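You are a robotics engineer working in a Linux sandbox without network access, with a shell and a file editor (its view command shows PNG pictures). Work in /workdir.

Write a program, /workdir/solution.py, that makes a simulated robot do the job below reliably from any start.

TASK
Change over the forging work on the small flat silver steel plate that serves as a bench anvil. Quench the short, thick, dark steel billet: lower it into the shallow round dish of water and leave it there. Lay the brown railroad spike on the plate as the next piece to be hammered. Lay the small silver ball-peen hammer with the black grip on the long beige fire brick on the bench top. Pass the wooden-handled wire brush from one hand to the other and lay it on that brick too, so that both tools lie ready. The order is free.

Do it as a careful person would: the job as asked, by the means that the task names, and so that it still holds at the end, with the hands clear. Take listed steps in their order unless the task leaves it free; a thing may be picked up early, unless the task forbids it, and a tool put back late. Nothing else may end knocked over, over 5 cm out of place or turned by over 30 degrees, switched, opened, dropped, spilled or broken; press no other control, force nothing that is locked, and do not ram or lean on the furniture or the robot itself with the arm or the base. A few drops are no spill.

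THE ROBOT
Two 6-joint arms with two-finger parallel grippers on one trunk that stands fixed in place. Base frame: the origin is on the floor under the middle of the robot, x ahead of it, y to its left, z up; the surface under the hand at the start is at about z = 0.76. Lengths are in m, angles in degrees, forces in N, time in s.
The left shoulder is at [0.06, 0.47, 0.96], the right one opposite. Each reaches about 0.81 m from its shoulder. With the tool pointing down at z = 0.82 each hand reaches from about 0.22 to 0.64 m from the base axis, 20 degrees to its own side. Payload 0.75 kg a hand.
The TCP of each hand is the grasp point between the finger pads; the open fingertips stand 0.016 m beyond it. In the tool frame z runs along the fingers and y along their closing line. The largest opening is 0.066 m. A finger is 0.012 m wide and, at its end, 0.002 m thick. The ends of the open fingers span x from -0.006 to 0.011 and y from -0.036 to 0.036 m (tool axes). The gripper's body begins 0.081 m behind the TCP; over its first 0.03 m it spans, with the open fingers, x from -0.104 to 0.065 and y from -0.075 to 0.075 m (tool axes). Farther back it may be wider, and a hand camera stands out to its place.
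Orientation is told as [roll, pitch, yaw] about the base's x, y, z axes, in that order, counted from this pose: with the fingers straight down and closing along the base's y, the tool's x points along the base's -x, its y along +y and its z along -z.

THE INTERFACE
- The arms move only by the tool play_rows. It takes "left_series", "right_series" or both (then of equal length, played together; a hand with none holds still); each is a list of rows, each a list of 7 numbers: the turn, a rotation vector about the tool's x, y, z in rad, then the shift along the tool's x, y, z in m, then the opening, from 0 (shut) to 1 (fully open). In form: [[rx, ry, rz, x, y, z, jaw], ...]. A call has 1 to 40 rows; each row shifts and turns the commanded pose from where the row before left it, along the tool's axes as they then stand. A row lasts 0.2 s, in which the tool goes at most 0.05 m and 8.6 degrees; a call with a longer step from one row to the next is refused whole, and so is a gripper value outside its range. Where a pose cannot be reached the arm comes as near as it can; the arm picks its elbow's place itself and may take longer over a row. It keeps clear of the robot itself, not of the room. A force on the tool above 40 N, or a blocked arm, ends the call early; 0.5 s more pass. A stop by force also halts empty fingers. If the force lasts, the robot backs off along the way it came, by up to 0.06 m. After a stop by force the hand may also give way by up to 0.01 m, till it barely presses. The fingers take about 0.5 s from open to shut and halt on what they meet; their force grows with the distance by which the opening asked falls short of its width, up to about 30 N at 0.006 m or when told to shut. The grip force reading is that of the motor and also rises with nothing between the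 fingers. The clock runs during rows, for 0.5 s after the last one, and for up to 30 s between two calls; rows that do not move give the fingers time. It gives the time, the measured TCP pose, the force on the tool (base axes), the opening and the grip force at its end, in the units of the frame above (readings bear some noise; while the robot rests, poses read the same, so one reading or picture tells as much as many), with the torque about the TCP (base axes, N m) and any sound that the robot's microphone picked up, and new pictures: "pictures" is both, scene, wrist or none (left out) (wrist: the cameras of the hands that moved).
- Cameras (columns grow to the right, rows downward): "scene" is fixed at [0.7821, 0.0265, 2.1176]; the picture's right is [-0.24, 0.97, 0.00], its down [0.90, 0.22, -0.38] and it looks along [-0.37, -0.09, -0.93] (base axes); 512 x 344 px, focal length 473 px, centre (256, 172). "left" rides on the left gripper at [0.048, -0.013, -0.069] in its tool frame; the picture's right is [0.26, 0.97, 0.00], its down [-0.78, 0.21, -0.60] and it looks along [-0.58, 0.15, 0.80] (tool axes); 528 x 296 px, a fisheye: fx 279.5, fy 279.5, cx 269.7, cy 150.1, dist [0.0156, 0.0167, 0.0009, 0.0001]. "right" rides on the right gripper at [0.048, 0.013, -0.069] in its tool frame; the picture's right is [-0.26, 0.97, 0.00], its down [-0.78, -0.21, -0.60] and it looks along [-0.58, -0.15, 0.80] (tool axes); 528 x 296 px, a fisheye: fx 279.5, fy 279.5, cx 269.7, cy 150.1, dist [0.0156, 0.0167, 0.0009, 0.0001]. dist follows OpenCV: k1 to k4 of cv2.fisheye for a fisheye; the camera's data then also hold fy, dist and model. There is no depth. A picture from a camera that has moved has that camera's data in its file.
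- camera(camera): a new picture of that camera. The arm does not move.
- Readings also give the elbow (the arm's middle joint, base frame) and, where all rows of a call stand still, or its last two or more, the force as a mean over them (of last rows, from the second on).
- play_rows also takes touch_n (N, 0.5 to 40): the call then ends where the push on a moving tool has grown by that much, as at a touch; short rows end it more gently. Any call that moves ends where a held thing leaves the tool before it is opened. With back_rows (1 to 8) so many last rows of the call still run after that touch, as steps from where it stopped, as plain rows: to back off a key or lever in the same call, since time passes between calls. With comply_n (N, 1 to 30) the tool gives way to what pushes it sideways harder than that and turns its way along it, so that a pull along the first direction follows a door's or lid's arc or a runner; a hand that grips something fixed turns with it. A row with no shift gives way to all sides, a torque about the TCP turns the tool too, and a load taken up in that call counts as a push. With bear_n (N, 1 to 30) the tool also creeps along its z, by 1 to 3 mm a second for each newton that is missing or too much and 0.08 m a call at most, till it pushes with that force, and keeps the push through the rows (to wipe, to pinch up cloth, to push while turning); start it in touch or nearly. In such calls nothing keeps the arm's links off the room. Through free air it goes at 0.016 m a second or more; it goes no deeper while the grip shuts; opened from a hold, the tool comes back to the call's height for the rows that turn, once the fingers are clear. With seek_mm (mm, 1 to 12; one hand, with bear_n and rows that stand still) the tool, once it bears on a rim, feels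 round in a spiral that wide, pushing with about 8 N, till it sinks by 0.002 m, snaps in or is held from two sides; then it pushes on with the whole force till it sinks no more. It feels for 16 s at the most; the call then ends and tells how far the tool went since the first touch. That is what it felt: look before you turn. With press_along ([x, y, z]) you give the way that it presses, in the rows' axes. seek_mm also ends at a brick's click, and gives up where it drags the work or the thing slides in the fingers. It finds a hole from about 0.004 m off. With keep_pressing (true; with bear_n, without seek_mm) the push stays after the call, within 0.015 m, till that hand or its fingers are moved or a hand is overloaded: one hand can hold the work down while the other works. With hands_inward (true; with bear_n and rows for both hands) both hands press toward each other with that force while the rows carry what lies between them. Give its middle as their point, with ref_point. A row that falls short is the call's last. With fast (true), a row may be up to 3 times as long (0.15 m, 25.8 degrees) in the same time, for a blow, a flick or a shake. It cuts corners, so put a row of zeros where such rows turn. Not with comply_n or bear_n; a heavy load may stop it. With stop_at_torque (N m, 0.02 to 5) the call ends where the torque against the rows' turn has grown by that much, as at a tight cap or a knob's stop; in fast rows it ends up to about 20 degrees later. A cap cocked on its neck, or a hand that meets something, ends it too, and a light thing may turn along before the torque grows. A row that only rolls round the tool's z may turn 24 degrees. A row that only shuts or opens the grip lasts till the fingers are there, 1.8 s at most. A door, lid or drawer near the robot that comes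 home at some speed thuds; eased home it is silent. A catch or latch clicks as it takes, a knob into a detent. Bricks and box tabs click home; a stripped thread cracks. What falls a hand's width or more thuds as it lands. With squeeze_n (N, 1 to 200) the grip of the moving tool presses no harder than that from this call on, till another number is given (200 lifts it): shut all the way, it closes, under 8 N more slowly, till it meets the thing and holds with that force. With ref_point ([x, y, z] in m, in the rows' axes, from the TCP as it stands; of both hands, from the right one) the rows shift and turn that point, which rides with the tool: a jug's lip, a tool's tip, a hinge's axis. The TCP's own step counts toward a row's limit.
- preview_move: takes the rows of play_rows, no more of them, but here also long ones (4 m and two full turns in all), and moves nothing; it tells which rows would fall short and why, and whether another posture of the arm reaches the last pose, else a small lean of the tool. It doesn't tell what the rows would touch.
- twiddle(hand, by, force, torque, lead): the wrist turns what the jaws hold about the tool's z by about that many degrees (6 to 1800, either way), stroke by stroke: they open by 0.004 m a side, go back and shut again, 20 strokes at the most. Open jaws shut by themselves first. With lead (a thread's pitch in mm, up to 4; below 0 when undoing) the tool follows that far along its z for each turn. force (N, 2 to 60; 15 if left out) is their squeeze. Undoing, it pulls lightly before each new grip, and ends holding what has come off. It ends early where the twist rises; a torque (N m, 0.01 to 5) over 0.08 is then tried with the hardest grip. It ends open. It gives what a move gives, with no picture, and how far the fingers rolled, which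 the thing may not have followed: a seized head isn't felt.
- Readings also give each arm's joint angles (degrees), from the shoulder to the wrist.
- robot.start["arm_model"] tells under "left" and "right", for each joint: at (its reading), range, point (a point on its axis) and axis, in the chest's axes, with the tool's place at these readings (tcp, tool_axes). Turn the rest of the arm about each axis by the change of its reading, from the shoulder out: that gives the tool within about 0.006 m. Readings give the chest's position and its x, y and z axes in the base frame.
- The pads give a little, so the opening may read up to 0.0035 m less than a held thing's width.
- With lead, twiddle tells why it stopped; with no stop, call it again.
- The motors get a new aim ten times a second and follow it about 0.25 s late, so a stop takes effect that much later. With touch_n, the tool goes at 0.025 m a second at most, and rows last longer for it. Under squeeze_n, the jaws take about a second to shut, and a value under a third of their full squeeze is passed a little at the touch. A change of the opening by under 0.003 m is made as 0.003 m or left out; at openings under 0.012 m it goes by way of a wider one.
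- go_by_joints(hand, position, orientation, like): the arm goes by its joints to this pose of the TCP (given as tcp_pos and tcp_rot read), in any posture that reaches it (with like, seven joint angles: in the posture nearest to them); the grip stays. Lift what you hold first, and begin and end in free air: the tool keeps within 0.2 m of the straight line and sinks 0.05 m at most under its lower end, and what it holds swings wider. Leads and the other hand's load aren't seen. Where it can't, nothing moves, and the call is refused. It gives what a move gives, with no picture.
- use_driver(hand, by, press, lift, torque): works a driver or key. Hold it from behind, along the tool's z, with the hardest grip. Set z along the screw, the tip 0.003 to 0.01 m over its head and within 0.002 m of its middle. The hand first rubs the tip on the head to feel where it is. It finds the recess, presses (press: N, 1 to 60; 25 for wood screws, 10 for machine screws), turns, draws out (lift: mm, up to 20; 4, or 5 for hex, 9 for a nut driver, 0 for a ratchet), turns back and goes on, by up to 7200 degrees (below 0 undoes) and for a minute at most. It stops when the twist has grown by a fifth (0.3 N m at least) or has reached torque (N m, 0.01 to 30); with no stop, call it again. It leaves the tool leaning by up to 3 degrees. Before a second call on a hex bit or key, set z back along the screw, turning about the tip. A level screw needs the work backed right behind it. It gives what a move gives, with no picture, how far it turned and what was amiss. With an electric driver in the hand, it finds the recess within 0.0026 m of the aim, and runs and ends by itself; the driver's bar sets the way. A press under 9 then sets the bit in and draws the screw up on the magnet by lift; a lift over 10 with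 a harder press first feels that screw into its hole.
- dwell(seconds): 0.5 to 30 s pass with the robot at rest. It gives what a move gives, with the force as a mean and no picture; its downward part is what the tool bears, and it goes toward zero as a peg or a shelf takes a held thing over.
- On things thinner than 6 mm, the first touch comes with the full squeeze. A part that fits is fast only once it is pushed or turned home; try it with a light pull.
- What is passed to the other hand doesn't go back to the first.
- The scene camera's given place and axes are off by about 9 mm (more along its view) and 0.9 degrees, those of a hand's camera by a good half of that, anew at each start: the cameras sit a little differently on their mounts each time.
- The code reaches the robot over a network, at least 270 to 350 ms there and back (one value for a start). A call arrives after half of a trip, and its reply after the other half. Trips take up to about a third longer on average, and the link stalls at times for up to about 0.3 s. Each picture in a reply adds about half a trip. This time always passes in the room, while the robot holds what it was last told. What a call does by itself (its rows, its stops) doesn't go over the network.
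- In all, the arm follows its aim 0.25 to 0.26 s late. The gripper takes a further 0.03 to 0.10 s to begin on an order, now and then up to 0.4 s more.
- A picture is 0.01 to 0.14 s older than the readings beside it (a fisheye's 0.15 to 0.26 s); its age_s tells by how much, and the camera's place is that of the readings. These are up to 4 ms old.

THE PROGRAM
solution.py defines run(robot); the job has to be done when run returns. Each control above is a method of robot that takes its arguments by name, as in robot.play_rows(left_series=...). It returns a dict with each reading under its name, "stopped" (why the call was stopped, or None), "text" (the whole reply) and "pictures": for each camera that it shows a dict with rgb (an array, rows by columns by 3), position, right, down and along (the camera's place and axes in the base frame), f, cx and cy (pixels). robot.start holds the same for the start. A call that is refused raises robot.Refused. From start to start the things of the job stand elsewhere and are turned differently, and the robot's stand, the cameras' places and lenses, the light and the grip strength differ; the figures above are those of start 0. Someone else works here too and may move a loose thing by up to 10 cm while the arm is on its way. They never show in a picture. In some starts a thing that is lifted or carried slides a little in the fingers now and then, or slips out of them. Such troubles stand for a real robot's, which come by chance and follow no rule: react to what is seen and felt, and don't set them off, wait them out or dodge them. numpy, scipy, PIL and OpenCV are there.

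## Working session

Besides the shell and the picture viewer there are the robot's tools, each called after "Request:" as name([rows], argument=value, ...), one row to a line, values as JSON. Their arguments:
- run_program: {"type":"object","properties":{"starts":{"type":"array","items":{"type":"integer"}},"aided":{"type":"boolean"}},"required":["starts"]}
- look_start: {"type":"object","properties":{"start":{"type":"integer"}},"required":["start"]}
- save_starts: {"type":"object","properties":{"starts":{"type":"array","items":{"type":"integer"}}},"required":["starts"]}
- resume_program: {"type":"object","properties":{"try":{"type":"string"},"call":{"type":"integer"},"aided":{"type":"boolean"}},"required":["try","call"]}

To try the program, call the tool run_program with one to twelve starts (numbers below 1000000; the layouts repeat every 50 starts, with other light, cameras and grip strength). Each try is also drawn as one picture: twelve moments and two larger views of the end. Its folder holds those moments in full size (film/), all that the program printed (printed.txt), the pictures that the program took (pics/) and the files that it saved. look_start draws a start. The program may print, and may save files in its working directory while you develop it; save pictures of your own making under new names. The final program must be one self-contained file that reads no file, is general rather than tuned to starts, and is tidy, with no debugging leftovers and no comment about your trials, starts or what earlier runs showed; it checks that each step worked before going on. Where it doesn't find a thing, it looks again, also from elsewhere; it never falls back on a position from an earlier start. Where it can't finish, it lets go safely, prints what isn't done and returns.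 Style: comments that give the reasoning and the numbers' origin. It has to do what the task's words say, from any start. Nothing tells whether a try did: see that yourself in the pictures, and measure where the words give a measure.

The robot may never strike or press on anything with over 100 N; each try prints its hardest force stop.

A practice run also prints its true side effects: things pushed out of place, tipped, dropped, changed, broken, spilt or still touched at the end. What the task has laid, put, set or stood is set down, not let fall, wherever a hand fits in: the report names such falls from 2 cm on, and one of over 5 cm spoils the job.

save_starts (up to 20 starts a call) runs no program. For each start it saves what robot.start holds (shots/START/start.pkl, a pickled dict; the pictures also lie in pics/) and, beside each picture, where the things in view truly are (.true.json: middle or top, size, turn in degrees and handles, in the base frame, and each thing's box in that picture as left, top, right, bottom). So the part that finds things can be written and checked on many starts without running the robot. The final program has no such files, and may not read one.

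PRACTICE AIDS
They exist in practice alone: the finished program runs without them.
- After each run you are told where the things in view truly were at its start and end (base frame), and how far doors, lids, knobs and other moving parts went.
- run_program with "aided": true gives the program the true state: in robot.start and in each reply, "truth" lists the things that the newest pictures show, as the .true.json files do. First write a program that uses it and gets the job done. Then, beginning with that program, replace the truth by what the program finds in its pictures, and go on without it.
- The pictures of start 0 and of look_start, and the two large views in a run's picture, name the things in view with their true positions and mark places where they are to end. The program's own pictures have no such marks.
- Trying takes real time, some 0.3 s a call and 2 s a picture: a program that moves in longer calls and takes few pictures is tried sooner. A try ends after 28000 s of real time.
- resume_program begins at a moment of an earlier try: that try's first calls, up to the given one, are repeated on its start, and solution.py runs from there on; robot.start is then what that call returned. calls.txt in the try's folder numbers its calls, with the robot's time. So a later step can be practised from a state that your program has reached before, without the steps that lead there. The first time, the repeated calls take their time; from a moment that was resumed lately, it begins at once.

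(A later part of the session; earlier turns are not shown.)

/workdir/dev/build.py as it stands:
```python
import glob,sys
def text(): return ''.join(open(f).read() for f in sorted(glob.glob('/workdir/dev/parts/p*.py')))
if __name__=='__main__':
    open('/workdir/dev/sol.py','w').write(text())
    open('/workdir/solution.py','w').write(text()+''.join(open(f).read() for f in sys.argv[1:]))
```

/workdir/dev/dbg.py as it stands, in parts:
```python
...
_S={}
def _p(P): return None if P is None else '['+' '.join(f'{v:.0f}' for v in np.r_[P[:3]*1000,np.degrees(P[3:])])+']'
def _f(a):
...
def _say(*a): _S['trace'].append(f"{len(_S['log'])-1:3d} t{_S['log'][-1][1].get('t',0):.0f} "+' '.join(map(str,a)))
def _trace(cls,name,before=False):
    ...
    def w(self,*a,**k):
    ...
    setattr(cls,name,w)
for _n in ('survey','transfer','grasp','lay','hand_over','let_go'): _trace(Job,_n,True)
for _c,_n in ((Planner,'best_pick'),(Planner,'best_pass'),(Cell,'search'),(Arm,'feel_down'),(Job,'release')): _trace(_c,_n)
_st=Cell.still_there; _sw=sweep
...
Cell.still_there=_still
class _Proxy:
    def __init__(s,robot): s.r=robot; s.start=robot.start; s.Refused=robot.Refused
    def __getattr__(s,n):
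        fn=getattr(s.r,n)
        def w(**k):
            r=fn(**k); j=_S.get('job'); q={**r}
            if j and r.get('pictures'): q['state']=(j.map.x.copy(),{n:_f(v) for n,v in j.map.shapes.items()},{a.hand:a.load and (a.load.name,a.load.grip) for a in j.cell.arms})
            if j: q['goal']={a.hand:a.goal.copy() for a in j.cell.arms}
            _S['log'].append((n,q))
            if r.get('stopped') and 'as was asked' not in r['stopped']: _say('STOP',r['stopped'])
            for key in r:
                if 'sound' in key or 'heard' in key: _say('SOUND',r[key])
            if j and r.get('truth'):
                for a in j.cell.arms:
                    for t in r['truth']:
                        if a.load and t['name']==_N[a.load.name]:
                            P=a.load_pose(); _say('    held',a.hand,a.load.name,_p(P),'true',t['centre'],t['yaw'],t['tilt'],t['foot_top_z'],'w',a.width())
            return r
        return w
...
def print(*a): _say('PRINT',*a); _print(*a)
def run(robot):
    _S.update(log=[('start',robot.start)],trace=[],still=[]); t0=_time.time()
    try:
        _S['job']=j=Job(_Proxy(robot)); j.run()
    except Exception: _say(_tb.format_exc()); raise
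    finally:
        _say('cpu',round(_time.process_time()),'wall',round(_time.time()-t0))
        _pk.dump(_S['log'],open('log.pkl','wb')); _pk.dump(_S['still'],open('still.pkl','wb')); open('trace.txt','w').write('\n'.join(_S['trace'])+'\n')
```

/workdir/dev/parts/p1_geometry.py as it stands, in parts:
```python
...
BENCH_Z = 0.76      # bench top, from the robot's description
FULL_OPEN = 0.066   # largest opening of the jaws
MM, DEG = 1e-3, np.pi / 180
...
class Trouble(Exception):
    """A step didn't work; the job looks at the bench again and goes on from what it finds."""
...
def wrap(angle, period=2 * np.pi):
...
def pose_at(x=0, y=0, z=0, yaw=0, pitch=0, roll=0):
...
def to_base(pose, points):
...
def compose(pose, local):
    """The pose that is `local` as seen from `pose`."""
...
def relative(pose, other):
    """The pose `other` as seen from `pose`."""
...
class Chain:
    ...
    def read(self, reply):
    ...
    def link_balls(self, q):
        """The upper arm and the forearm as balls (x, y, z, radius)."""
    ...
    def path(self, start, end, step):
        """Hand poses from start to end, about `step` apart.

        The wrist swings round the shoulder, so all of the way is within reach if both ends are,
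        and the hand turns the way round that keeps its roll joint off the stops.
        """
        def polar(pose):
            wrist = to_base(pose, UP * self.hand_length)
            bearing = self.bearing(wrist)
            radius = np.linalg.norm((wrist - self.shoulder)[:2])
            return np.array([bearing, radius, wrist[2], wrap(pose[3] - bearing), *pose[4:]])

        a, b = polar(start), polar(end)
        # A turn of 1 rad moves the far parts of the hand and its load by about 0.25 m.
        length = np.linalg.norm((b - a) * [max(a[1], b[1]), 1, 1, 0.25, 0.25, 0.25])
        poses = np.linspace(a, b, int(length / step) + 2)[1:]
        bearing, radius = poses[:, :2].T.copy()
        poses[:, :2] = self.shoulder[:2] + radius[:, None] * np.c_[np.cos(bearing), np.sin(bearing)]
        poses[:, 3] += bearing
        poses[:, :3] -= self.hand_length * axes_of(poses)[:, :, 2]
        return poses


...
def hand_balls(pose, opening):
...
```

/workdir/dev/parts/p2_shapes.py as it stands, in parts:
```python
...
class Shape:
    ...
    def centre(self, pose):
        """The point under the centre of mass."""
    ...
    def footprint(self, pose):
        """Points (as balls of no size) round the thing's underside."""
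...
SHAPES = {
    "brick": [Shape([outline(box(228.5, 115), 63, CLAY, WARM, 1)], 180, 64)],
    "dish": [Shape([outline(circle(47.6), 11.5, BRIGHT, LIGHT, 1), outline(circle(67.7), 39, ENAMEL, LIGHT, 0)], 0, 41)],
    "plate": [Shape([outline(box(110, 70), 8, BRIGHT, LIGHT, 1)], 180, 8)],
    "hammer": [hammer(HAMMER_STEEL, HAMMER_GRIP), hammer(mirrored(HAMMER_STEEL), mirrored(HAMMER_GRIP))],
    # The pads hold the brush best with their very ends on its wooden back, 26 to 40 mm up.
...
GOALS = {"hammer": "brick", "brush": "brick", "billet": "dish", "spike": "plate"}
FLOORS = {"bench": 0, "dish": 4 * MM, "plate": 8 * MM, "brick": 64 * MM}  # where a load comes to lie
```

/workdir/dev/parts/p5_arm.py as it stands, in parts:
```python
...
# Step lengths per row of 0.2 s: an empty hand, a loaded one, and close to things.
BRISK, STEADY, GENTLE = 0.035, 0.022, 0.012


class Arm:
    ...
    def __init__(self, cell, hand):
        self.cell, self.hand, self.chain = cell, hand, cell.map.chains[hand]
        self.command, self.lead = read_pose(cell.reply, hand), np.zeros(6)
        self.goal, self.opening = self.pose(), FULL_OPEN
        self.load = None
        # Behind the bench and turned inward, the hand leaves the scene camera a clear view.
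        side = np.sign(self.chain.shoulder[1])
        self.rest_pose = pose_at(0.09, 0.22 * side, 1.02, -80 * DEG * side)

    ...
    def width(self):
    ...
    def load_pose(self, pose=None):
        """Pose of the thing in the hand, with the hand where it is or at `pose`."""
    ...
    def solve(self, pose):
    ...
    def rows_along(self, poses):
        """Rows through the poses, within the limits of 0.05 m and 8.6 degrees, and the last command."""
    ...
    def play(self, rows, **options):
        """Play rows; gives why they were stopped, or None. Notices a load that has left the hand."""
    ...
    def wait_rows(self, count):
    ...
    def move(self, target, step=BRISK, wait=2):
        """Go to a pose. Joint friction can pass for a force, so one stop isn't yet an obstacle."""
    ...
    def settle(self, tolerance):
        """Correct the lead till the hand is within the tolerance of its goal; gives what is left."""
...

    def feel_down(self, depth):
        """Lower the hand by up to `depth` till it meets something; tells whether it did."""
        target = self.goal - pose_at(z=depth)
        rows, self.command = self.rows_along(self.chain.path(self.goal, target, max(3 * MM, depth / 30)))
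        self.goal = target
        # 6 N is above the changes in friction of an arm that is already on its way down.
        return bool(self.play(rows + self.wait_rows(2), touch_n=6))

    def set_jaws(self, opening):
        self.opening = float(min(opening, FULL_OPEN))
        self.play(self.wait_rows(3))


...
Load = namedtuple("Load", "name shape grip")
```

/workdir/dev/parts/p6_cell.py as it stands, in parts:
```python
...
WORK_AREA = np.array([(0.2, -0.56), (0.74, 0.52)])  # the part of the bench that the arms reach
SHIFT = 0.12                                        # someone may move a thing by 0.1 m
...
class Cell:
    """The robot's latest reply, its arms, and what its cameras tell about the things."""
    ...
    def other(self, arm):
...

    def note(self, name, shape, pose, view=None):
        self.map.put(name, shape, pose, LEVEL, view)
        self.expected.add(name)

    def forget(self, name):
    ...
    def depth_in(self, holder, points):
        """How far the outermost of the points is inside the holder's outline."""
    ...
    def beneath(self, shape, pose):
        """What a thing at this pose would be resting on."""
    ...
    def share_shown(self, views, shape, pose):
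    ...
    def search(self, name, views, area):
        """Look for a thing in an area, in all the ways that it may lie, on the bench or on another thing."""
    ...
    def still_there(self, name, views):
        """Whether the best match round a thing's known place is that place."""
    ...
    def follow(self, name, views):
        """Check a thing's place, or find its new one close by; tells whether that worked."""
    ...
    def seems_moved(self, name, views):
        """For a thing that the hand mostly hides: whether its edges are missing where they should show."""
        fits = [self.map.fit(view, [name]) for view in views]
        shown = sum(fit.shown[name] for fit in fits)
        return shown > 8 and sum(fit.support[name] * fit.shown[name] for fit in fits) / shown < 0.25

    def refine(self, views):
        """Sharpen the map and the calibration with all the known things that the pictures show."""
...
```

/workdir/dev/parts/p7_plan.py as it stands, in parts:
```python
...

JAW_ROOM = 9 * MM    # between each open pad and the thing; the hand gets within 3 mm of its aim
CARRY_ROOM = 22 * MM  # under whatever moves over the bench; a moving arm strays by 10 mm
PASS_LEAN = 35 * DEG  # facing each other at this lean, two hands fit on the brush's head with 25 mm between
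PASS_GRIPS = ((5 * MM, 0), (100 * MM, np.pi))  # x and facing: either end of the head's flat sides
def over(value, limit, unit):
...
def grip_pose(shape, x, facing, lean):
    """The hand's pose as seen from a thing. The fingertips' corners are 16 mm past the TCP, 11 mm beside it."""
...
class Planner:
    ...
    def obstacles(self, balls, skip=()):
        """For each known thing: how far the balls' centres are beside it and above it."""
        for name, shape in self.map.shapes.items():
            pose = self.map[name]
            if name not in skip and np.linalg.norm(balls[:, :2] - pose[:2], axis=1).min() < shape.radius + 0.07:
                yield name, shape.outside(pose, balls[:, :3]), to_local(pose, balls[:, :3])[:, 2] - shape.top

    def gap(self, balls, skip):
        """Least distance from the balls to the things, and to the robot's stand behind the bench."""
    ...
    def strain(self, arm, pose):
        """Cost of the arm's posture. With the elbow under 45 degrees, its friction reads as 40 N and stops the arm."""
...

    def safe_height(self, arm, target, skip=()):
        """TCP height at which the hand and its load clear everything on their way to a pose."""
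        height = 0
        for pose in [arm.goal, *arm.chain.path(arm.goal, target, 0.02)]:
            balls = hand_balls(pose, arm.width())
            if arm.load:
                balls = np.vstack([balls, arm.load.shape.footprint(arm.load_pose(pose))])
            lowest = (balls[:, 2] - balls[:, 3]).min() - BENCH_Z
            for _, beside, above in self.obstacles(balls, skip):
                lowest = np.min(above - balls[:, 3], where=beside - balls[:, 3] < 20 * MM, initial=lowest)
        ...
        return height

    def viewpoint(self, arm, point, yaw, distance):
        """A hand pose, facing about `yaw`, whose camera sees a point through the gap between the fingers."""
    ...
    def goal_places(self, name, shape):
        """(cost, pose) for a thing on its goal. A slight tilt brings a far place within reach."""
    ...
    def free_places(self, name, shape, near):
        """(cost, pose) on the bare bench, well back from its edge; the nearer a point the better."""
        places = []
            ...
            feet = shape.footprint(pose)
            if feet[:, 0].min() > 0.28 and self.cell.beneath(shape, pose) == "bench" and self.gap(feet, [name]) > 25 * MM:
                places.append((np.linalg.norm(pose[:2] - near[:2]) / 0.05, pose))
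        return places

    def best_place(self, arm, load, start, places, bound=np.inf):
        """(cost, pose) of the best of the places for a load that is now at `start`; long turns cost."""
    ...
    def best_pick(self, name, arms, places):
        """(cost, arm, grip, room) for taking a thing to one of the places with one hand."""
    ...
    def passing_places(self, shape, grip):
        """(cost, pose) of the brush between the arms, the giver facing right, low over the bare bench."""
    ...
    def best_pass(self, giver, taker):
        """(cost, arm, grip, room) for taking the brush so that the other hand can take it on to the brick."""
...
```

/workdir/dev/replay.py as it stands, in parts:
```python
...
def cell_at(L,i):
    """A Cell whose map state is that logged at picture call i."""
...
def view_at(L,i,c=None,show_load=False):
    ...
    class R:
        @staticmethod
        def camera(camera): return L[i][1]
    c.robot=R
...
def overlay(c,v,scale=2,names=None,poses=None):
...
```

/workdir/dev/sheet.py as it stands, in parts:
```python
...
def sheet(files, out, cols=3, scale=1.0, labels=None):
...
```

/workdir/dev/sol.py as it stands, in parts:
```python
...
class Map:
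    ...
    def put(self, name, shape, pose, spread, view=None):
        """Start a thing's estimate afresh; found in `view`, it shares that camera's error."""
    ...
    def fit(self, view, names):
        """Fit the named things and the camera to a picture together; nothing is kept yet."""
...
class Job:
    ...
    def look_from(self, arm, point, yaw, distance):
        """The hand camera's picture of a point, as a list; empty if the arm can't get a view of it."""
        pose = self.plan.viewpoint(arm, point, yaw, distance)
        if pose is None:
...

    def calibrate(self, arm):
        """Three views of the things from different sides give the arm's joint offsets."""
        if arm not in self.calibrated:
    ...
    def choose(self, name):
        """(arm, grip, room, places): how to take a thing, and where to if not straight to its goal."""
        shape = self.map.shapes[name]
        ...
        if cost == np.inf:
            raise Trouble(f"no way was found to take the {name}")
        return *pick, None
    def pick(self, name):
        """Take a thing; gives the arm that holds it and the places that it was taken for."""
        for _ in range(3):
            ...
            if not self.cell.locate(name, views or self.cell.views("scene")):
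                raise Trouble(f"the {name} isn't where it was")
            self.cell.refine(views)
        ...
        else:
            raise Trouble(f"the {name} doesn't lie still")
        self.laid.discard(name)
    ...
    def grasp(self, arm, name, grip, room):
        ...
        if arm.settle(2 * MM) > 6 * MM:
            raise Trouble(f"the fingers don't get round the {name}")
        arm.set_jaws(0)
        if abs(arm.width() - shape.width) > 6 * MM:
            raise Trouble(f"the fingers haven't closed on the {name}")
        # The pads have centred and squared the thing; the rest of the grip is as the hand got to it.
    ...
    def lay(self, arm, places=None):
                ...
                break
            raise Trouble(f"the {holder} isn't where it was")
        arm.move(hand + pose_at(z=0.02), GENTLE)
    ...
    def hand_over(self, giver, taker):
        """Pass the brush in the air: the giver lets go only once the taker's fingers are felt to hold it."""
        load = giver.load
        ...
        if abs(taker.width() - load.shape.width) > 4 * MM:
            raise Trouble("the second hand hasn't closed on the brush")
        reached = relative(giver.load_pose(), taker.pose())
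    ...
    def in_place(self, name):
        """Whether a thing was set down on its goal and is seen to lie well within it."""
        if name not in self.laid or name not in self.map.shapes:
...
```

View /workdir/dev/a.png

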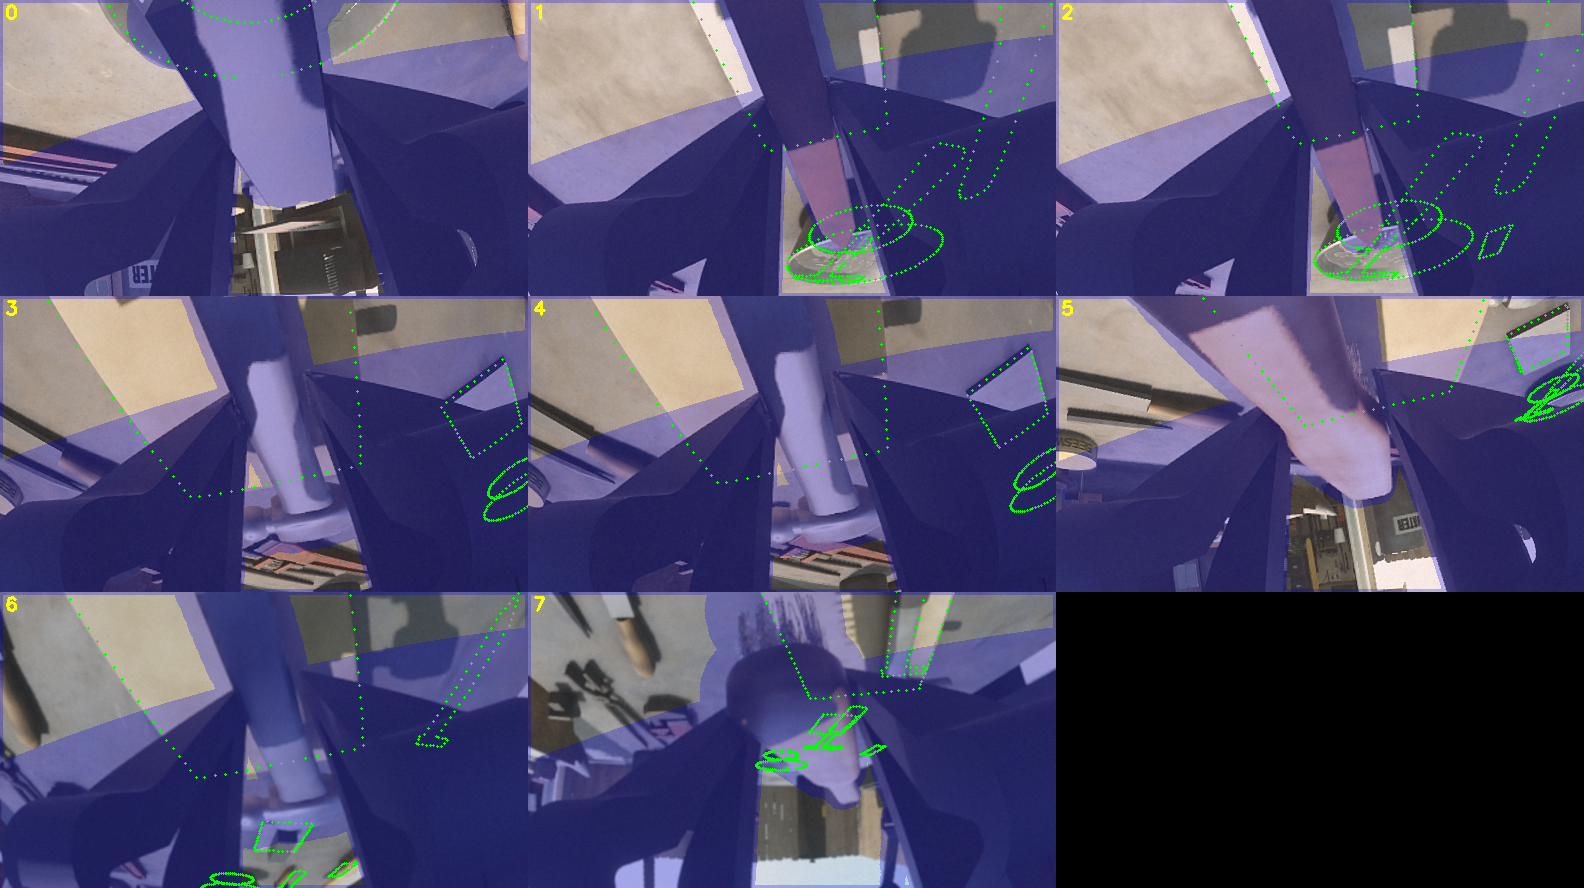

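```bash
cd /workdir/dev; python3 - <<'EOF'
def sub(f,a,b):
    s=open(f).read(); assert s.count(a)==1,(f,a,s.count(a)); open(f,'w').write(s.replace(a,b))
f='parts/p1_geometry.py'
sub(f,'''        bearing, radius = poses[:, :2].T.copy()
''','''        # Stop short of the stretched-out arm, where the joints would race.
        farthest = np.sqrt((0.975 * self.reach) ** 2 - (poses[:, 2] - self.shoulder[2]) ** 2)
        bearing, radius = poses[:, 0].copy(), np.minimum(poses[:, 1], farthest)
''')
f='parts/p5_arm.py'
sub(f,'''        self.load = None
        # Behind''','''        self.load = None
        self.engaged = False  # whether the fingers are down among the things
        # Behind''')
sub(f,'''    def feel_down(self, depth):
        """Lower the hand by up to `depth` till it meets something; tells whether it did."""
        target = self.goal - pose_at(z=depth)
        rows, self.command = self.rows_along(self.chain.path(self.goal, target, max(3 * MM, depth / 30)))
        self.goal = target
        # 6 N is above the changes in friction of an arm that is already on its way down.
        return bool(self.play(rows + self.wait_rows(2), touch_n=6))

    def set_jaws(self, opening):
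        self.opening = float(min(opening, FULL_OPEN))
        self.play(self.wait_rows(3))
''','''    def land(self, height):
        """Lower the load till it rests, which should be at this TCP height; gives how much higher it was."""
        for _ in range(4):
            # The soft arm needs 11 mm beyond the touch to push with 6 N, and lags by up to 10 mm more.
            before, target = self.pose()[2], np.r_[self.goal[:2], height - 24 * MM, self.goal[3:]]
            step = max(3 * MM, (before - target[2]) / 30)
            rows, self.command = self.rows_along(self.chain.path(self.goal, target, step))
            self.goal = target
            touched = self.play(rows + self.wait_rows(2), touch_n=6)
            # A change in the joints' friction can pass for a touch, so an early one must hold twice.
            if not touched or self.pose()[2] < height + 4 * MM or self.pose()[2] > before - 2 * MM:
                break
        return self.pose()[2] - height

    def set_jaws(self, opening):
        self.opening = float(min(opening, FULL_OPEN))
        self.play(self.wait_rows(3))

    def withdraw(self):
        """Open just enough, and draw the fingers straight up."""
        self.load = None
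        self.set_jaws(max(self.opening, self.width() + 2 * JAW_ROOM))
        self.move(self.goal + pose_at(z=0.06), GENTLE)
        self.engaged = False
''')
sub(f,'''BRISK, STEADY, GENTLE = 0.035, 0.022, 0.012
''','''BRISK, STEADY, GENTLE = 0.035, 0.022, 0.012
JAW_ROOM = 9 * MM  # between each open pad and the thing; the hand gets within 3 mm of its aim
''')
f='parts/p7_plan.py'
sub(f,'''JAW_ROOM = 9 * MM    # between each open pad and the thing; the hand gets within 3 mm of its aim
''','')
sub(f,'''        for name, shape in self.map.shapes.items():
            pose = self.map[name]
            if name not in skip''','''        for name, (shape, pose) in self.cell.things().items():
            if name not in skip''')
sub(f,'''    def safe_height(self, arm, target, skip=()):
        """TCP height at which the hand and its load clear everything on their way to a pose."""
        height = 0
''','''    def safe_height(self, arm, target):
        """TCP height at which the hand and its load clear everything on their way to a pose."""
        height, skip = 0, [arm.load.name] if arm.load else []
''')
sub(f,'''    @staticmethod
    def grips(shape):''','''    def stand_off(self, arm, point):
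        """A pose over the bench at which the arm leaves the scene camera a view round a point."""
        camera, options = np.array(self.cell.robot.start["pictures"]["scene"]["position"]), []
        for x, y in product(np.arange(0.32, 0.55, 0.055), np.arange(-0.4, 0.41, 0.08)):
            pose = np.r_[x, y, arm.goal[2:]]
            pose[3] += arm.chain.bearing(pose) - arm.chain.bearing(arm.goal)
            cost = self.strain(arm, pose) + np.linalg.norm((pose - arm.goal)[:2]) / 0.1
            if cost < np.inf:
                balls = np.vstack([hand_balls(pose, arm.width()), arm.chain.link_balls(arm.solve(pose))])
                rays = balls[:, :3] - camera
                hidden = camera + rays * (point[2] - camera[2]) / rays[:, 2:]
                clear = (np.linalg.norm(hidden - point, axis=1) - balls[:, 3]).min()
                options.append((cost + over(-clear, -0.18, 0.03), pose))
        return min(options, key=lambda option: option[0], default=(0, arm.goal))[1]

    @staticmethod
    def grips(shape):''')
sub(f,'''        """(cost, pose) on the bare bench, well back from its edge; the nearer a point the better."""''',
'''        """(cost, pose) on the bare bench, between its edge and the tools at its back; the nearer a point the better."""''')
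sub(f,'''            if feet[:, 0].min() > 0.28 and self.cell.beneath(shape, pose) == "bench" and self.gap(feet, [name]) > 25 * MM:
''','''            within = (np.abs(feet[:, :2] - (0.46, 0)) < (0.18, 0.44)).all()
            if within and self.cell.beneath(shape, pose) == "bench" and self.gap(feet, [name]) > 25 * MM:
''')
f='parts/p6_cell.py'
sub(f,'''    def note(self, name''','''    def things(self):
        """Shape and pose of each thing that is known, on the bench or in a hand."""
        held = {arm.load.name: (arm.load.shape, arm.load_pose()) for arm in self.arms if arm.load}
        return {**held, **{name: (shape, self.map[name]) for name, shape in self.map.shapes.items()}}

    def note(self, name''')
sub(f,"/ shown < 0.25","/ shown < 0.4")
s=open(f).read()+'''
    def take_stock(self, views):
        """Check the places of all things that the pictures show, and look for those that are missing."""
        for name, shape in list(self.map.shapes.items()):
            if self.share_shown(views, shape, self.map[name]) > 0.4 and not self.still_there(name, views):
                self.forget(name)
        for name in SHAPES:
            if name not in self.things():
                self.search(name, views, WORK_AREA)
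        self.refine(views)

    def check_load(self, arm, views):
        """See how a load sits in the hand: between the pads it may have slid or pivoted."""
        load = arm.load
        self.map.put(load.name, load.shape, arm.load_pose(), [3 * MM, 10 * MM, 6 * MM, 1.5 * DEG, 5 * DEG, DEG])
        if load.name in self.refine(views):
            arm.load = load._replace(grip=relative(self.map[load.name], arm.pose()))
        self.forget(load.name)
'''
open(f,'w').write(s)
EOF
cat > parts/p8_job.py <<'EOF'


# ----------------------------------------------------------------------- job

AWKWARD = 14  # from this cost on, a thing is first moved to where it is easier to take
TRIES = 7     # for each thing


class Job:
    def __init__(self, robot):
        self.cell = Cell(robot)
        self.map, self.plan = self.cell.map, Planner(self.cell)
        self.left, self.right = self.cell.arms
        self.calibrated = set()
        self.laid = set()     # things that were set down on their goals and not touched since
        self.relayed = set()  # things that were set down within easier reach and not lost since
        self.passed = False   # whether the brush has gone from the left hand to the right

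    # ---- moving

    def travel(self, arm, target, opening=None, descend=True):
        """Up if need be, across clear of everything while the jaws get ready, and down to a pose."""
        height = self.plan.safe_height(arm, target)
        if height > arm.pose()[2] + 3 * MM:
            arm.move(arm.goal + pose_at(z=max(height - arm.goal[2], 0)), GENTLE if arm.load else STEADY)
            arm.settle(8 * MM)
        arm.opening = opening or arm.opening
        arm.move(target + pose_at(z=max(height - target[2], 0)), STEADY if arm.load else BRISK)
        if descend and height > target[2]:
            arm.move(target, GENTLE)

    def park(self, arm):
        if np.linalg.norm((arm.goal - arm.rest_pose)[:3]) > 0.02:
            self.travel(arm, arm.rest_pose, FULL_OPEN)

    # ---- looking

    def look_from(self, arm, point, yaw, distance):
        """The hand camera's picture of a point, as a list; empty if the arm can't get a view of it."""
        self.park(self.cell.other(arm))
        pose = self.plan.viewpoint(arm, point, yaw, distance)
        if pose is None:
            return []
        self.travel(arm, pose, FULL_OPEN)
        return self.cell.views(arm.hand)

    def calibrate(self, arm):
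        """Three views of the things from different sides give the arm's joint offsets."""
        if arm not in self.calibrated and self.map.shapes:
            spots = np.array([self.map[name][:3] for name in self.map.shapes])
            own = spots[np.argsort(np.linalg.norm(spots - arm.chain.shoulder, axis=1))[:4]]
            point = (own.mean(0) + spots.mean(0)) / 2
            for swing in (-45, 0, 45):
                self.cell.refine(self.look_from(arm, point, arm.chain.bearing(point) + swing * DEG, 0.34))
            self.calibrated.add(arm)

    def look_for(self, name, spot):
        """Look for a thing round a spot with the nearer hand's camera; tells whether it was found."""
        arm, point = self.left if spot[1] > 0 else self.right, np.r_[spot[:2], BENCH_Z]
        self.calibrate(arm)
        views = self.look_from(arm, point, arm.chain.bearing(point), 0.3)
        found = bool(views) and self.cell.search(name, views, point[:2] + [[-SHIFT], [SHIFT]])
        self.cell.refine(views)
        return found

    def survey(self):
        """With the hands out of the way, find everything; what is missing is looked for from close by."""
        self.cell.take_stock(self.cell.views("scene"))
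        for name in sorted(self.cell.expected - set(self.map.shapes)):
            if not self.look_for(name, self.map[name]):
                self.cell.expected.remove(name)

    def find(self, name):
        """Comb the bench for a thing that the survey hasn't shown."""
        spots = [(x, y) for y in (0.36, 0.12, -0.12, -0.36) for x in (0.33, 0.56)]
        if name not in self.map.shapes and not any(self.look_for(name, spot) for spot in spots):
            raise Trouble(f"the {name} isn't to be seen")

    # ---- taking

    def choose(self, name):
        """(arm, grip, room, places): how to take a thing, and where to if not straight to its goal."""
        shape = self.map.shapes[name]
        arms = [self.right] if name == "brush" and self.passed else self.cell.arms
        if name == "brush" and not self.passed:
            cost, *pick = self.plan.best_pass(self.left, self.right)
            worker = self.left
        else:
            cost, *pick = self.plan.best_pick(name, arms, self.plan.goal_places(name, shape))
            worker = min(arms, key=lambda arm: np.linalg.norm(self.map[GOALS[name]][:3] - arm.chain.shoulder))
        if cost == np.inf or (cost > AWKWARD and name not in self.relayed):
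            places = self.plan.free_places(name, shape, worker.chain.shoulder * [1, 0.6, 1] + [0.3, 0, 0])
            detour, *relay = self.plan.best_pick(name, arms, places)
            if detour < np.inf:
                return *relay, places
        if cost == np.inf:
            raise Trouble(f"no way was found to take the {name}")
        return *pick, None

    def lies_as_planned(self, arm, name, grip):
        """Take a close look, for the last millimetres and in case the thing has been moved."""
        shape, planned = self.map.shapes[name], self.map[name]
        middle = to_base(planned, np.array([grip[0] / 2, 0, shape.top]))
        views = self.look_from(arm, middle, planned[3] + grip[3], 0.14 + 0.85 * shape.radius)
        if not self.cell.follow(name, views or self.cell.views("scene")):
            raise Trouble(f"the {name} isn't where it was")
        self.cell.refine(views)
        shift = relative(planned, self.map[name])
        return self.map.shapes[name] is shape and np.linalg.norm(shift[:4] * [1, 1, 1, 0.1]) < 15 * MM

    def pick(self, name):
        """Take a thing; gives the arm that holds it and the places that it was taken for."""
        second_look = False
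        for _ in range(5):
            arm, grip, room, places = self.choose(name)
            self.calibrate(arm)
            if not self.lies_as_planned(arm, name, grip):
                second_look = False
                continue
            # Line up with the fingertips just above the thing; going on down, the lag stays the same.
            shape = self.map.shapes[name]
            self.travel(arm, compose(self.map[name], grip) + pose_at(z=shape.top - shape.tips + 5 * MM), shape.width + 2 * room)
            arm.settle(2 * MM)
            views = self.cell.views(arm.hand)
            if second_look or not self.cell.seems_moved(name, views):
                self.grasp(arm, name, grip)
                return arm, places
            second_look = True
        raise Trouble(f"the {name} doesn't lie still")

    def grasp(self, arm, name, grip):
        shape, pose = self.map.shapes[name], self.map[name]
        self.laid.discard(name)
        arm.engaged = True
        arm.move(compose(pose, grip), GENTLE / 2)
        if arm.settle(2 * MM) > 6 * MM:
            raise Trouble(f"the fingers don't get round the {name}")
        arm.set_jaws(0)
        if abs(arm.width() - shape.width) > 6 * MM:
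            raise Trouble(f"the fingers haven't closed on the {name}")
        # The pads have centred and squared the thing; the rest of the grip is as the hand got to it.
        reached = relative(pose, arm.pose())
        arm.load = Load(name, shape, pose_at(reached[0], 0, reached[2], grip[3], *reached[4:]))
        self.cell.forget(name)
        self.cell.expected.discard(name)
        self.relayed.discard(name)

    # ---- passing on and setting down

    def bring(self, arm, places):
        """Carry the load to above the best of the places; gives that place."""
        place = self.plan.best_place(arm, arm.load, arm.load_pose(), places)[1]
        if place is None:
            raise Trouble(f"there is no place for the {arm.load.name} within reach")
        self.travel(arm, compose(place, arm.load.grip) + pose_at(z=0.02), descend=False)
        return place

    def set_down(self, arm, place, floor, highest=0.018):
        """Let go only once the load is felt to rest, and at about the height of that floor."""
        load, hand = arm.load, compose(place, arm.load.grip)
        arm.move(hand + pose_at(z=0.02), GENTLE)
        arm.settle(2.5 * MM)
        if not -0.012 < arm.land(hand[2]) < highest:
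            raise Trouble(f"the {load.name} doesn't come to rest on the {floor}")
        pose = arm.load_pose()
        self.cell.note(load.name, load.shape, pose_at(*pose[:2], BENCH_Z + FLOORS[floor], pose[3]))
        arm.withdraw()

    def deliver(self, arm):
        """Lay the load on its goal, which may be moved while the hand is on its way."""
        name, shape, _ = arm.load
        holder, second_look = GOALS[name], False
        for _ in range(4):
            planned = self.map[holder]
            place = self.bring(arm, self.plan.goal_places(name, shape))
            views = self.cell.views(arm.hand, "scene")
            if second_look or not self.cell.seems_moved(holder, views):
                self.cell.refine(views)
                self.set_down(arm, compose(self.map[holder], relative(planned, place)), holder)
                self.laid.add(name)
                return
            self.travel(arm, self.plan.stand_off(arm, planned[:3]), descend=False)
            self.cell.take_stock(self.cell.views("scene"))
            if holder not in self.map.shapes:
                break
            second_look = np.linalg.norm((self.map[holder] - planned)[:2]) < 10 * MM
        raise Trouble(f"the {holder} isn't where it was")

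    def hand_over(self, giver, taker):
        """Pass the brush in the air: the giver lets go only once the taker's fingers are felt to hold it."""
        name, shape, held = giver.load
        giver.move(compose(self.bring(giver, self.plan.passing_places(shape, held)), held), GENTLE)
        giver.settle(3 * MM)
        x, facing = max(PASS_GRIPS, key=lambda other: abs(other[0] - held[0]))
        grip = grip_pose(shape, x, facing, PASS_LEAN)
        self.travel(taker, compose(compose(giver.load_pose(), grip), pose_at(-0.03, 0, 0.11, pitch=-10 * DEG)))
        self.cell.check_load(giver, self.cell.views(taker.hand, giver.hand, "scene", show_load=True))
        taker.opening, taker.engaged = shape.width + 3 * JAW_ROOM, True
        for height, step in ((0.03, GENTLE), (0, GENTLE / 2)):
            taker.move(compose(giver.load_pose(), grip) + pose_at(z=height), step)
            taker.settle(2 * MM)
        taker.set_jaws(0)
        if abs(taker.width() - shape.width) > 4 * MM:
            raise Trouble("the second hand hasn't closed on the brush")
        reached = relative(giver.load_pose(), taker.pose())
        taker.load, giver.load = Load(name, shape, pose_at(reached[0], 0, reached[2], facing, *reached[4:])), None
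        giver.set_jaws(shape.width + 3 * JAW_ROOM)
        self.passed = True
        giver.move(compose(giver.goal, pose_at(z=0.09)), GENTLE)
        giver.engaged = False
        self.park(giver)

    def transfer(self, name):
        if name == "brush":
            self.calibrate(self.right)
        arm, places = self.pick(name)
        if places:
            self.set_down(arm, self.bring(arm, places), "bench")
            self.relayed.add(name)
        elif name == "brush" and not self.passed:
            self.hand_over(arm, self.right)
            self.deliver(self.right)
        else:
            self.deliver(arm)

    def clear_hands(self):
        """Empty hands rise, a load left over from trouble is set down on the bare bench, and both arms park."""
        for arm in sorted(self.cell.arms, key=lambda arm: bool(arm.load)):
            if arm.load:
                places = self.plan.free_places(arm.load.name, arm.load.shape, arm.pose())
                self.set_down(arm, self.bring(arm, places), "bench", highest=np.inf)
            elif arm.engaged:
                arm.withdraw()
            self.park(arm)

    # ---- the whole

    def in_place(self, name):
        """Whether a thing was set down on its goal and is seen to lie well within it."""
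        if name not in self.laid or name not in self.map.shapes:
            return False
        shape, pose = self.map.shapes[name], self.map[name]
        points = shape.footprint(pose)[:, :3] if name == "billet" else [pose[:3], shape.centre(pose)]
        return self.cell.depth_in(GOALS[name], points) > 6 * MM

    def next_step(self, tries):
        things = self.cell.things()
        plate_taken = "billet" in things and self.cell.beneath(*things["billet"]) == "plate"
        return next((name for name in GOALS if not self.in_place(name) and tries[name] < TRIES
                     and not (name == "spike" and plate_taken)), None)

    def run(self):
        """Look, do the next open step, and look again, till all is seen in place or the tries are spent."""
        tries = dict.fromkeys(GOALS, 0)
        for _ in range(TRIES * len(GOALS) + 5):
            try:
                self.clear_hands()
                self.survey()
                name = self.next_step(tries)
                if name is None:
                    self.clear_hands()
                    break
                tries[name] += 1
                self.find(GOALS[name])
                self.find(name)
                if not self.in_place(name):
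                    self.transfer(name)
            except (Trouble, self.cell.robot.Refused) as trouble:
                print(f"Trouble: {trouble}.")
        for name in GOALS:
            if not self.in_place(name):
                print(f"Not done: the {name} isn't seen to lie on the {GOALS[name]}.")


def run(robot):
    Job(robot).run()
EOF
python3 - <<'EOF'
f='/workdir/dev/dbg.py'
s=open(f).read()
s=s.replace("for _n in ('survey','transfer','grasp','lay','hand_over','let_go'): _trace(Job,_n,True)","for _n in ('survey','transfer','grasp','deliver','hand_over','look_for','set_down'): _trace(Job,_n,True)")
s=s.replace("(Cell,'search'),(Arm,'feel_down'),(Job,'release')): _trace(_c,_n)","(Arm,'land'),(Planner,'stand_off')): _trace(_c,_n)")
s=s.replace("class _Proxy:","""_se=Cell.search
def _search(self,name,views,area):
    r=_se(self,name,views,area); _say('  search',name,_f(views),r,*((_f(self.map.shapes[name]),_p(self.map[name])) if r else ()),'last %.2f'%_S['sw'][0]); return r
Cell.search=_search
_sm=Cell.seems_moved
def _seems(self,name,views):
    fs=[self.map.fit(v,[name]) for v in views]; r=_sm(self,name,views)
    _say('  seems_moved',name,r,[(int(f.shown[name]),round(float(f.support[name]),2)) for f in fs]); return r
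Cell.seems_moved=_seems
_cl=Cell.check_load
def _check(self,arm,views):
    g=arm.load.grip; _cl(self,arm,views); _say('  check_load',_p(g),_p(arm.load.grip))
Cell.check_load=_check
class _Proxy:""")
s=s.replace("""P=a.load_pose(); _say('    held',a.hand,a.load.name,_p(P),'true',t['centre'],t['yaw'],t['tilt'],t['foot_top_z'],'w',a.width())""",
"""P=a.load_pose(); _say('    held',a.hand,a.load.name,_p(P),'true',t['centre'],t['yaw'],t['tilt'],t['foot_top_z'],'w',a.width())""")
s=s.replace("def w(**k):\n            r=fn(**k); j=_S.get('job'); q={**r}","def w(**k):\n            r=fn(**k); j=_S.get('job'); q={**r,'args':k}")
s=s.replace("_say('cpu',round(_time.process_time()),'wall',round(_time.time()-t0))","import resource; _say('cpu',round(_time.process_time()),'wall',round(_time.time()-t0),'MB',resource.getrusage(resource.RUSAGE_SELF).ru_maxrss//1024)")
s=s.replace("_pk.dump(_S['still'],open('still.pkl','wb')); ","_pk.dump(_S['still'],open('still.pkl','wb')); ")
open(f,'w').write(s)
EOF
cat > t_load.py <<'EOF'
from replay import *
import resource
ims=[]
for run,i in (('011_start0',224),('011_start3',162)):
    L=load('../runs/'+run)
    for dx,dz,dp in ((0,0,0),(8,0,0),(-12,5,0),(0,-8,4),(5,3,-7),(0,0,12)):
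        c=cell_at(L,i); a=c.arms[0]; g0=a.load.grip
        c.map.cov=np.diag(np.full(len(c.map.x),1e-6))
        a.load=a.load._replace(grip=g0+pose_at(dx*MM,0,dz*MM,pitch=dp*DEG))
        vs=[view_at(L,k,c,True)[1] for k in (i,i+1,i+2)]
        c.check_load(a,vs); d=a.load.grip-g0; d[3]=wrap(d[3])
        print(run,(dx,dz,dp),d*[1e3,1e3,1e3,57.3,57.3,57.3])
        if dx==dz==dp==0: ims+=[overlay(c,v,1,names=['x'],poses=[(a.load.shape,a.load_pose(),(0,255,0))]) for v in vs]
sheet(ims,'a.png',cols=3,scale=1)
class R:
    start=L[0][1]
    def camera(camera): return L[3][1]
c=Cell(R); c.reply={**c.reply,**L[2][1]}; t=time.time(); c.take_stock(c.views('scene')); print(list(c.map.shapes),time.time()-t,resource.getrusage(resource.RUSAGE_SELF).ru_maxrss//1024)
EOF
python3 t_load.py
```

```text
011_start0 (0, 0, 0) [-1.6 -0.   2.4 -0.4 -2.6  0.3]
011_start0 (8, 0, 0) [ 4.9 -1.1  5.4 -0.9 -0.9  0.5]
011_start0 (-12, 5, 0) [-2.1 -0.1  2.7 -0.4 -2.5  0.3]
011_start0 (0, -8, 4) [-6.8 -2.4  9.9 -1.2 -1.5  0.4]
011_start0 (5, 3, -7) [-1.1 -0.2  6.4 -0.4 -5.1  0.1]
011_start0 (0, 0, 12) [-6.  -1.8  6.3 -0.9  0.3  0.3]
011_start3 (0, 0, 0) [ 0.7  1.  -0.  -0.1 -0.8 -0.1]
011_start3 (8, 0, 0) [ 0.6  1.  -0.5 -0.1 -0.4 -0.1]
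011_start3 (-12, 5, 0) [-0.3  0.6  5.5 -0.2 -1.5 -0.1]
011_start3 (0, -8, 4) [ 1.8  1.8 -3.9 -1.3  1.7  0.7]
011_start3 (5, 3, -7) [ 2.1  1.3  3.5  0.1 -6.9 -0.1]
011_start3 (0, 0, 12) [ 2.   1.8 -3.5 -1.3  1.8  0.6]
['brick', 'dish', 'plate', 'hammer', 'brush', 'spike', 'billet'] 10.631195545196533 278
```

View /workdir/dev/a.png

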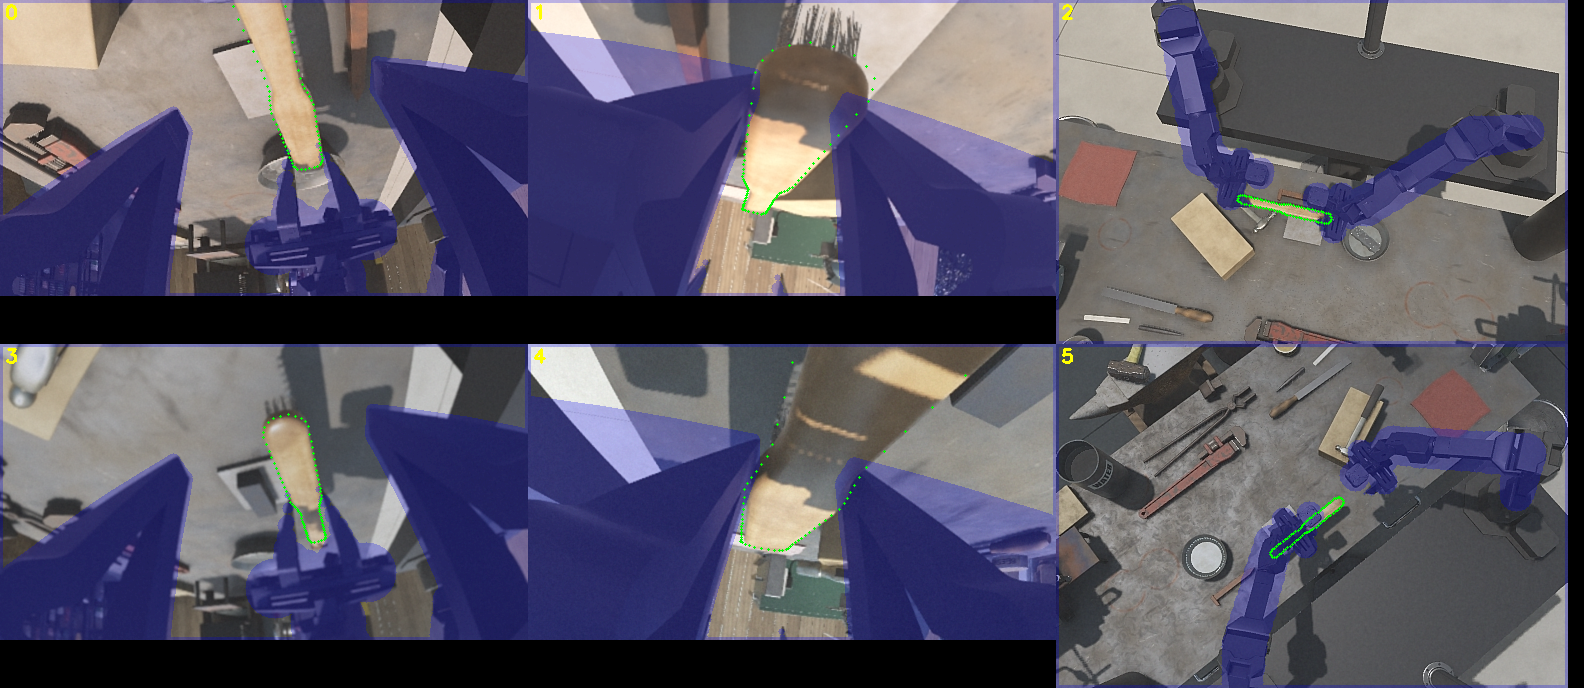

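```bash
cd /workdir/dev; sed -i 's/for k in (i,i+1,i+2)/for k in (i,i+2)/; /^class R:/,$d' t_load.py; python3 t_load.py; cat > t_mem.py <<'EOF'
from common import *
import resource,cProfile,pstats
s=start(3)
class R:
    start=s
    def camera(camera): return s
print(resource.getrusage(resource.RUSAGE_SELF).ru_maxrss//1024)
c=Cell(R); print(resource.getrusage(resource.RUSAGE_SELF).ru_maxrss//1024)
cProfile.run("c.take_stock(c.views('scene'))",'/tmp/p'); print(list(c.map.shapes),resource.getrusage(resource.RUSAGE_SELF).ru_maxrss//1024)
pstats.Stats('/tmp/p').sort_stats('tottime').print_stats(6)
EOF
python3 t_mem.py | cut -c1-150; free -m
```

```text
011_start0 (0, 0, 0) [-1.8 -0.7  2.2 -0.4 -2.6  0.3]
011_start0 (8, 0, 0) [ 4.6 -1.9  5.2 -0.9 -0.8  0.5]
011_start0 (-12, 5, 0) [-2.4 -0.8  2.5 -0.4 -2.5  0.3]
011_start0 (0, -8, 4) [-7.  -3.1  9.6 -1.2 -1.5  0.4]
011_start0 (5, 3, -7) [-1.4 -0.8  6.2 -0.4 -5.   0.1]
011_start0 (0, 0, 12) [-6.2 -2.6  6.1 -0.9  0.4  0.3]
011_start3 (0, 0, 0) [ 0.7  1.  -0.  -0.1 -0.8 -0.1]
011_start3 (8, 0, 0) [ 0.6  1.  -0.5 -0.1 -0.4 -0.1]
011_start3 (-12, 5, 0) [-0.3  0.6  5.5 -0.2 -1.5 -0.1]
011_start3 (0, -8, 4) [ 1.8  1.8 -3.9 -1.3  1.7  0.7]
011_start3 (5, 3, -7) [ 2.1  1.3  3.5  0.1 -6.9 -0.1]
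011_start3 (0, 0, 12) [ 2.   1.8 -3.5 -1.3  1.8  0.6]
79
98
['brick', 'dish', 'plate', 'hammer', 'brush', 'spike'] 203
Sat Dec 26 10:34:12 2026    /tmp/p

         177092 function calls (177084 primitive calls) in 9.831 seconds

   Ordered by: internal time
   List reduced from 278 to 6 due to restriction <6>

   ncalls  tottime  percall  cumtime  percall filename:lineno(function)
       27    8.320    0.308    9.562    0.354 /workdir/dev/sol.py:393(sweep)
     1166    0.617    0.001    0.617    0.001 /workdir/dev/sol.py:313(edge_votes)
      128    0.121    0.001    0.142    0.001 /workdir/dev/sol.py:340(project)
      186    0.118    0.001    0.118    0.001 {remap}
     2491    0.109    0.000    0.109    0.000 {method 'reduce' of 'numpy.ufunc' objects}
     3915    0.060    0.000    0.060    0.000 /workdir/dev/sol.py:29(turn)


               total        used        free      shared  buff/cache   available
Mem:            3984         374        3508          13         322        3609
Swap:              0           0           0
```

```bash
cd /workdir/dev; sed -i 's/self.cell.views(taker.hand, giver.hand, "scene", show_load=True)/self.cell.views(taker.hand, "scene", show_load=True)/' parts/p8_job.py; cat t_plan.py | head -40; python3 build.py dbg.py; python3 -m pyflakes ../solution.py 2>&1 | head
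```

```text
from common import *
class R: pass
def job(s):
    r=R(); r.start=start(s); j=Job(r); T=truth(s)
    for n in SHAPES: j.map.put(n,SHAPES[n][0],tpose(T,n),LEVEL)
    rep=dict(r.start)
    for a in j.cell.arms:
        q=np.zeros(7); q[a.chain.joints]=np.degrees(a.solve(a.rest_pose)); rep[a.hand+'_joint angles']=q
    j.cell.reply=rep
    return j
def f(P): return '['+' '.join(f'{v:.0f}' for v in np.r_[P[:3]*1000,np.degrees(P[3:])])+']'
if __name__=='__main__':
  for s in map(int,sys.argv[1:]) if sys.argv[1:] else range(40):
    j=job(s); line=f'{s:2d}'; t0=time.time()
    for n in GOALS:
        sh=SHAPES[n][0]; places=j.plan.goal_places(n,sh)
        c,a,g,room=j.plan.best_pass(j.left,j.right) if n=='brush' else j.plan.best_pick(n,j.cell.arms,places)
        if c==np.inf: line+=f' | {n} INF'; continue
        line+=f' | {c:4.1f} {a.hand[0]} u{g[0]*1000:.0f} l{np.degrees(g[4]):.0f} r{room*1000:.0f}'
        if n=='brush': a=j.right; x,fc=max(PASS_GRIPS,key=lambda o:abs(o[0]-g[0])); g=grip_pose(sh,x,fc,PASS_LEAN)
        p=j.plan.best_place(a,Load(n,sh,g),j.map[n],places)[1]; rel=relative(j.map[GOALS[n]],p)
        line+=f' e{np.degrees(a.solve(compose(p,g))[2]):.0f} '+(f'v{rel[1]*1000:.0f} s{np.degrees(wrap(rel[3],np.pi)):.0f}' if GOALS[n]=='brick' else '')+f' t{np.degrees(np.abs(rel[4:]).max()):.0f}'
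        j.map.put(n,sh,pose_at(*p[:2],BENCH_Z+FLOORS[GOALS[n]],p[3]),LEVEL)
    print(line,round(time.time()-t0),flush=True)
python3.13: No module named pyflakes
```

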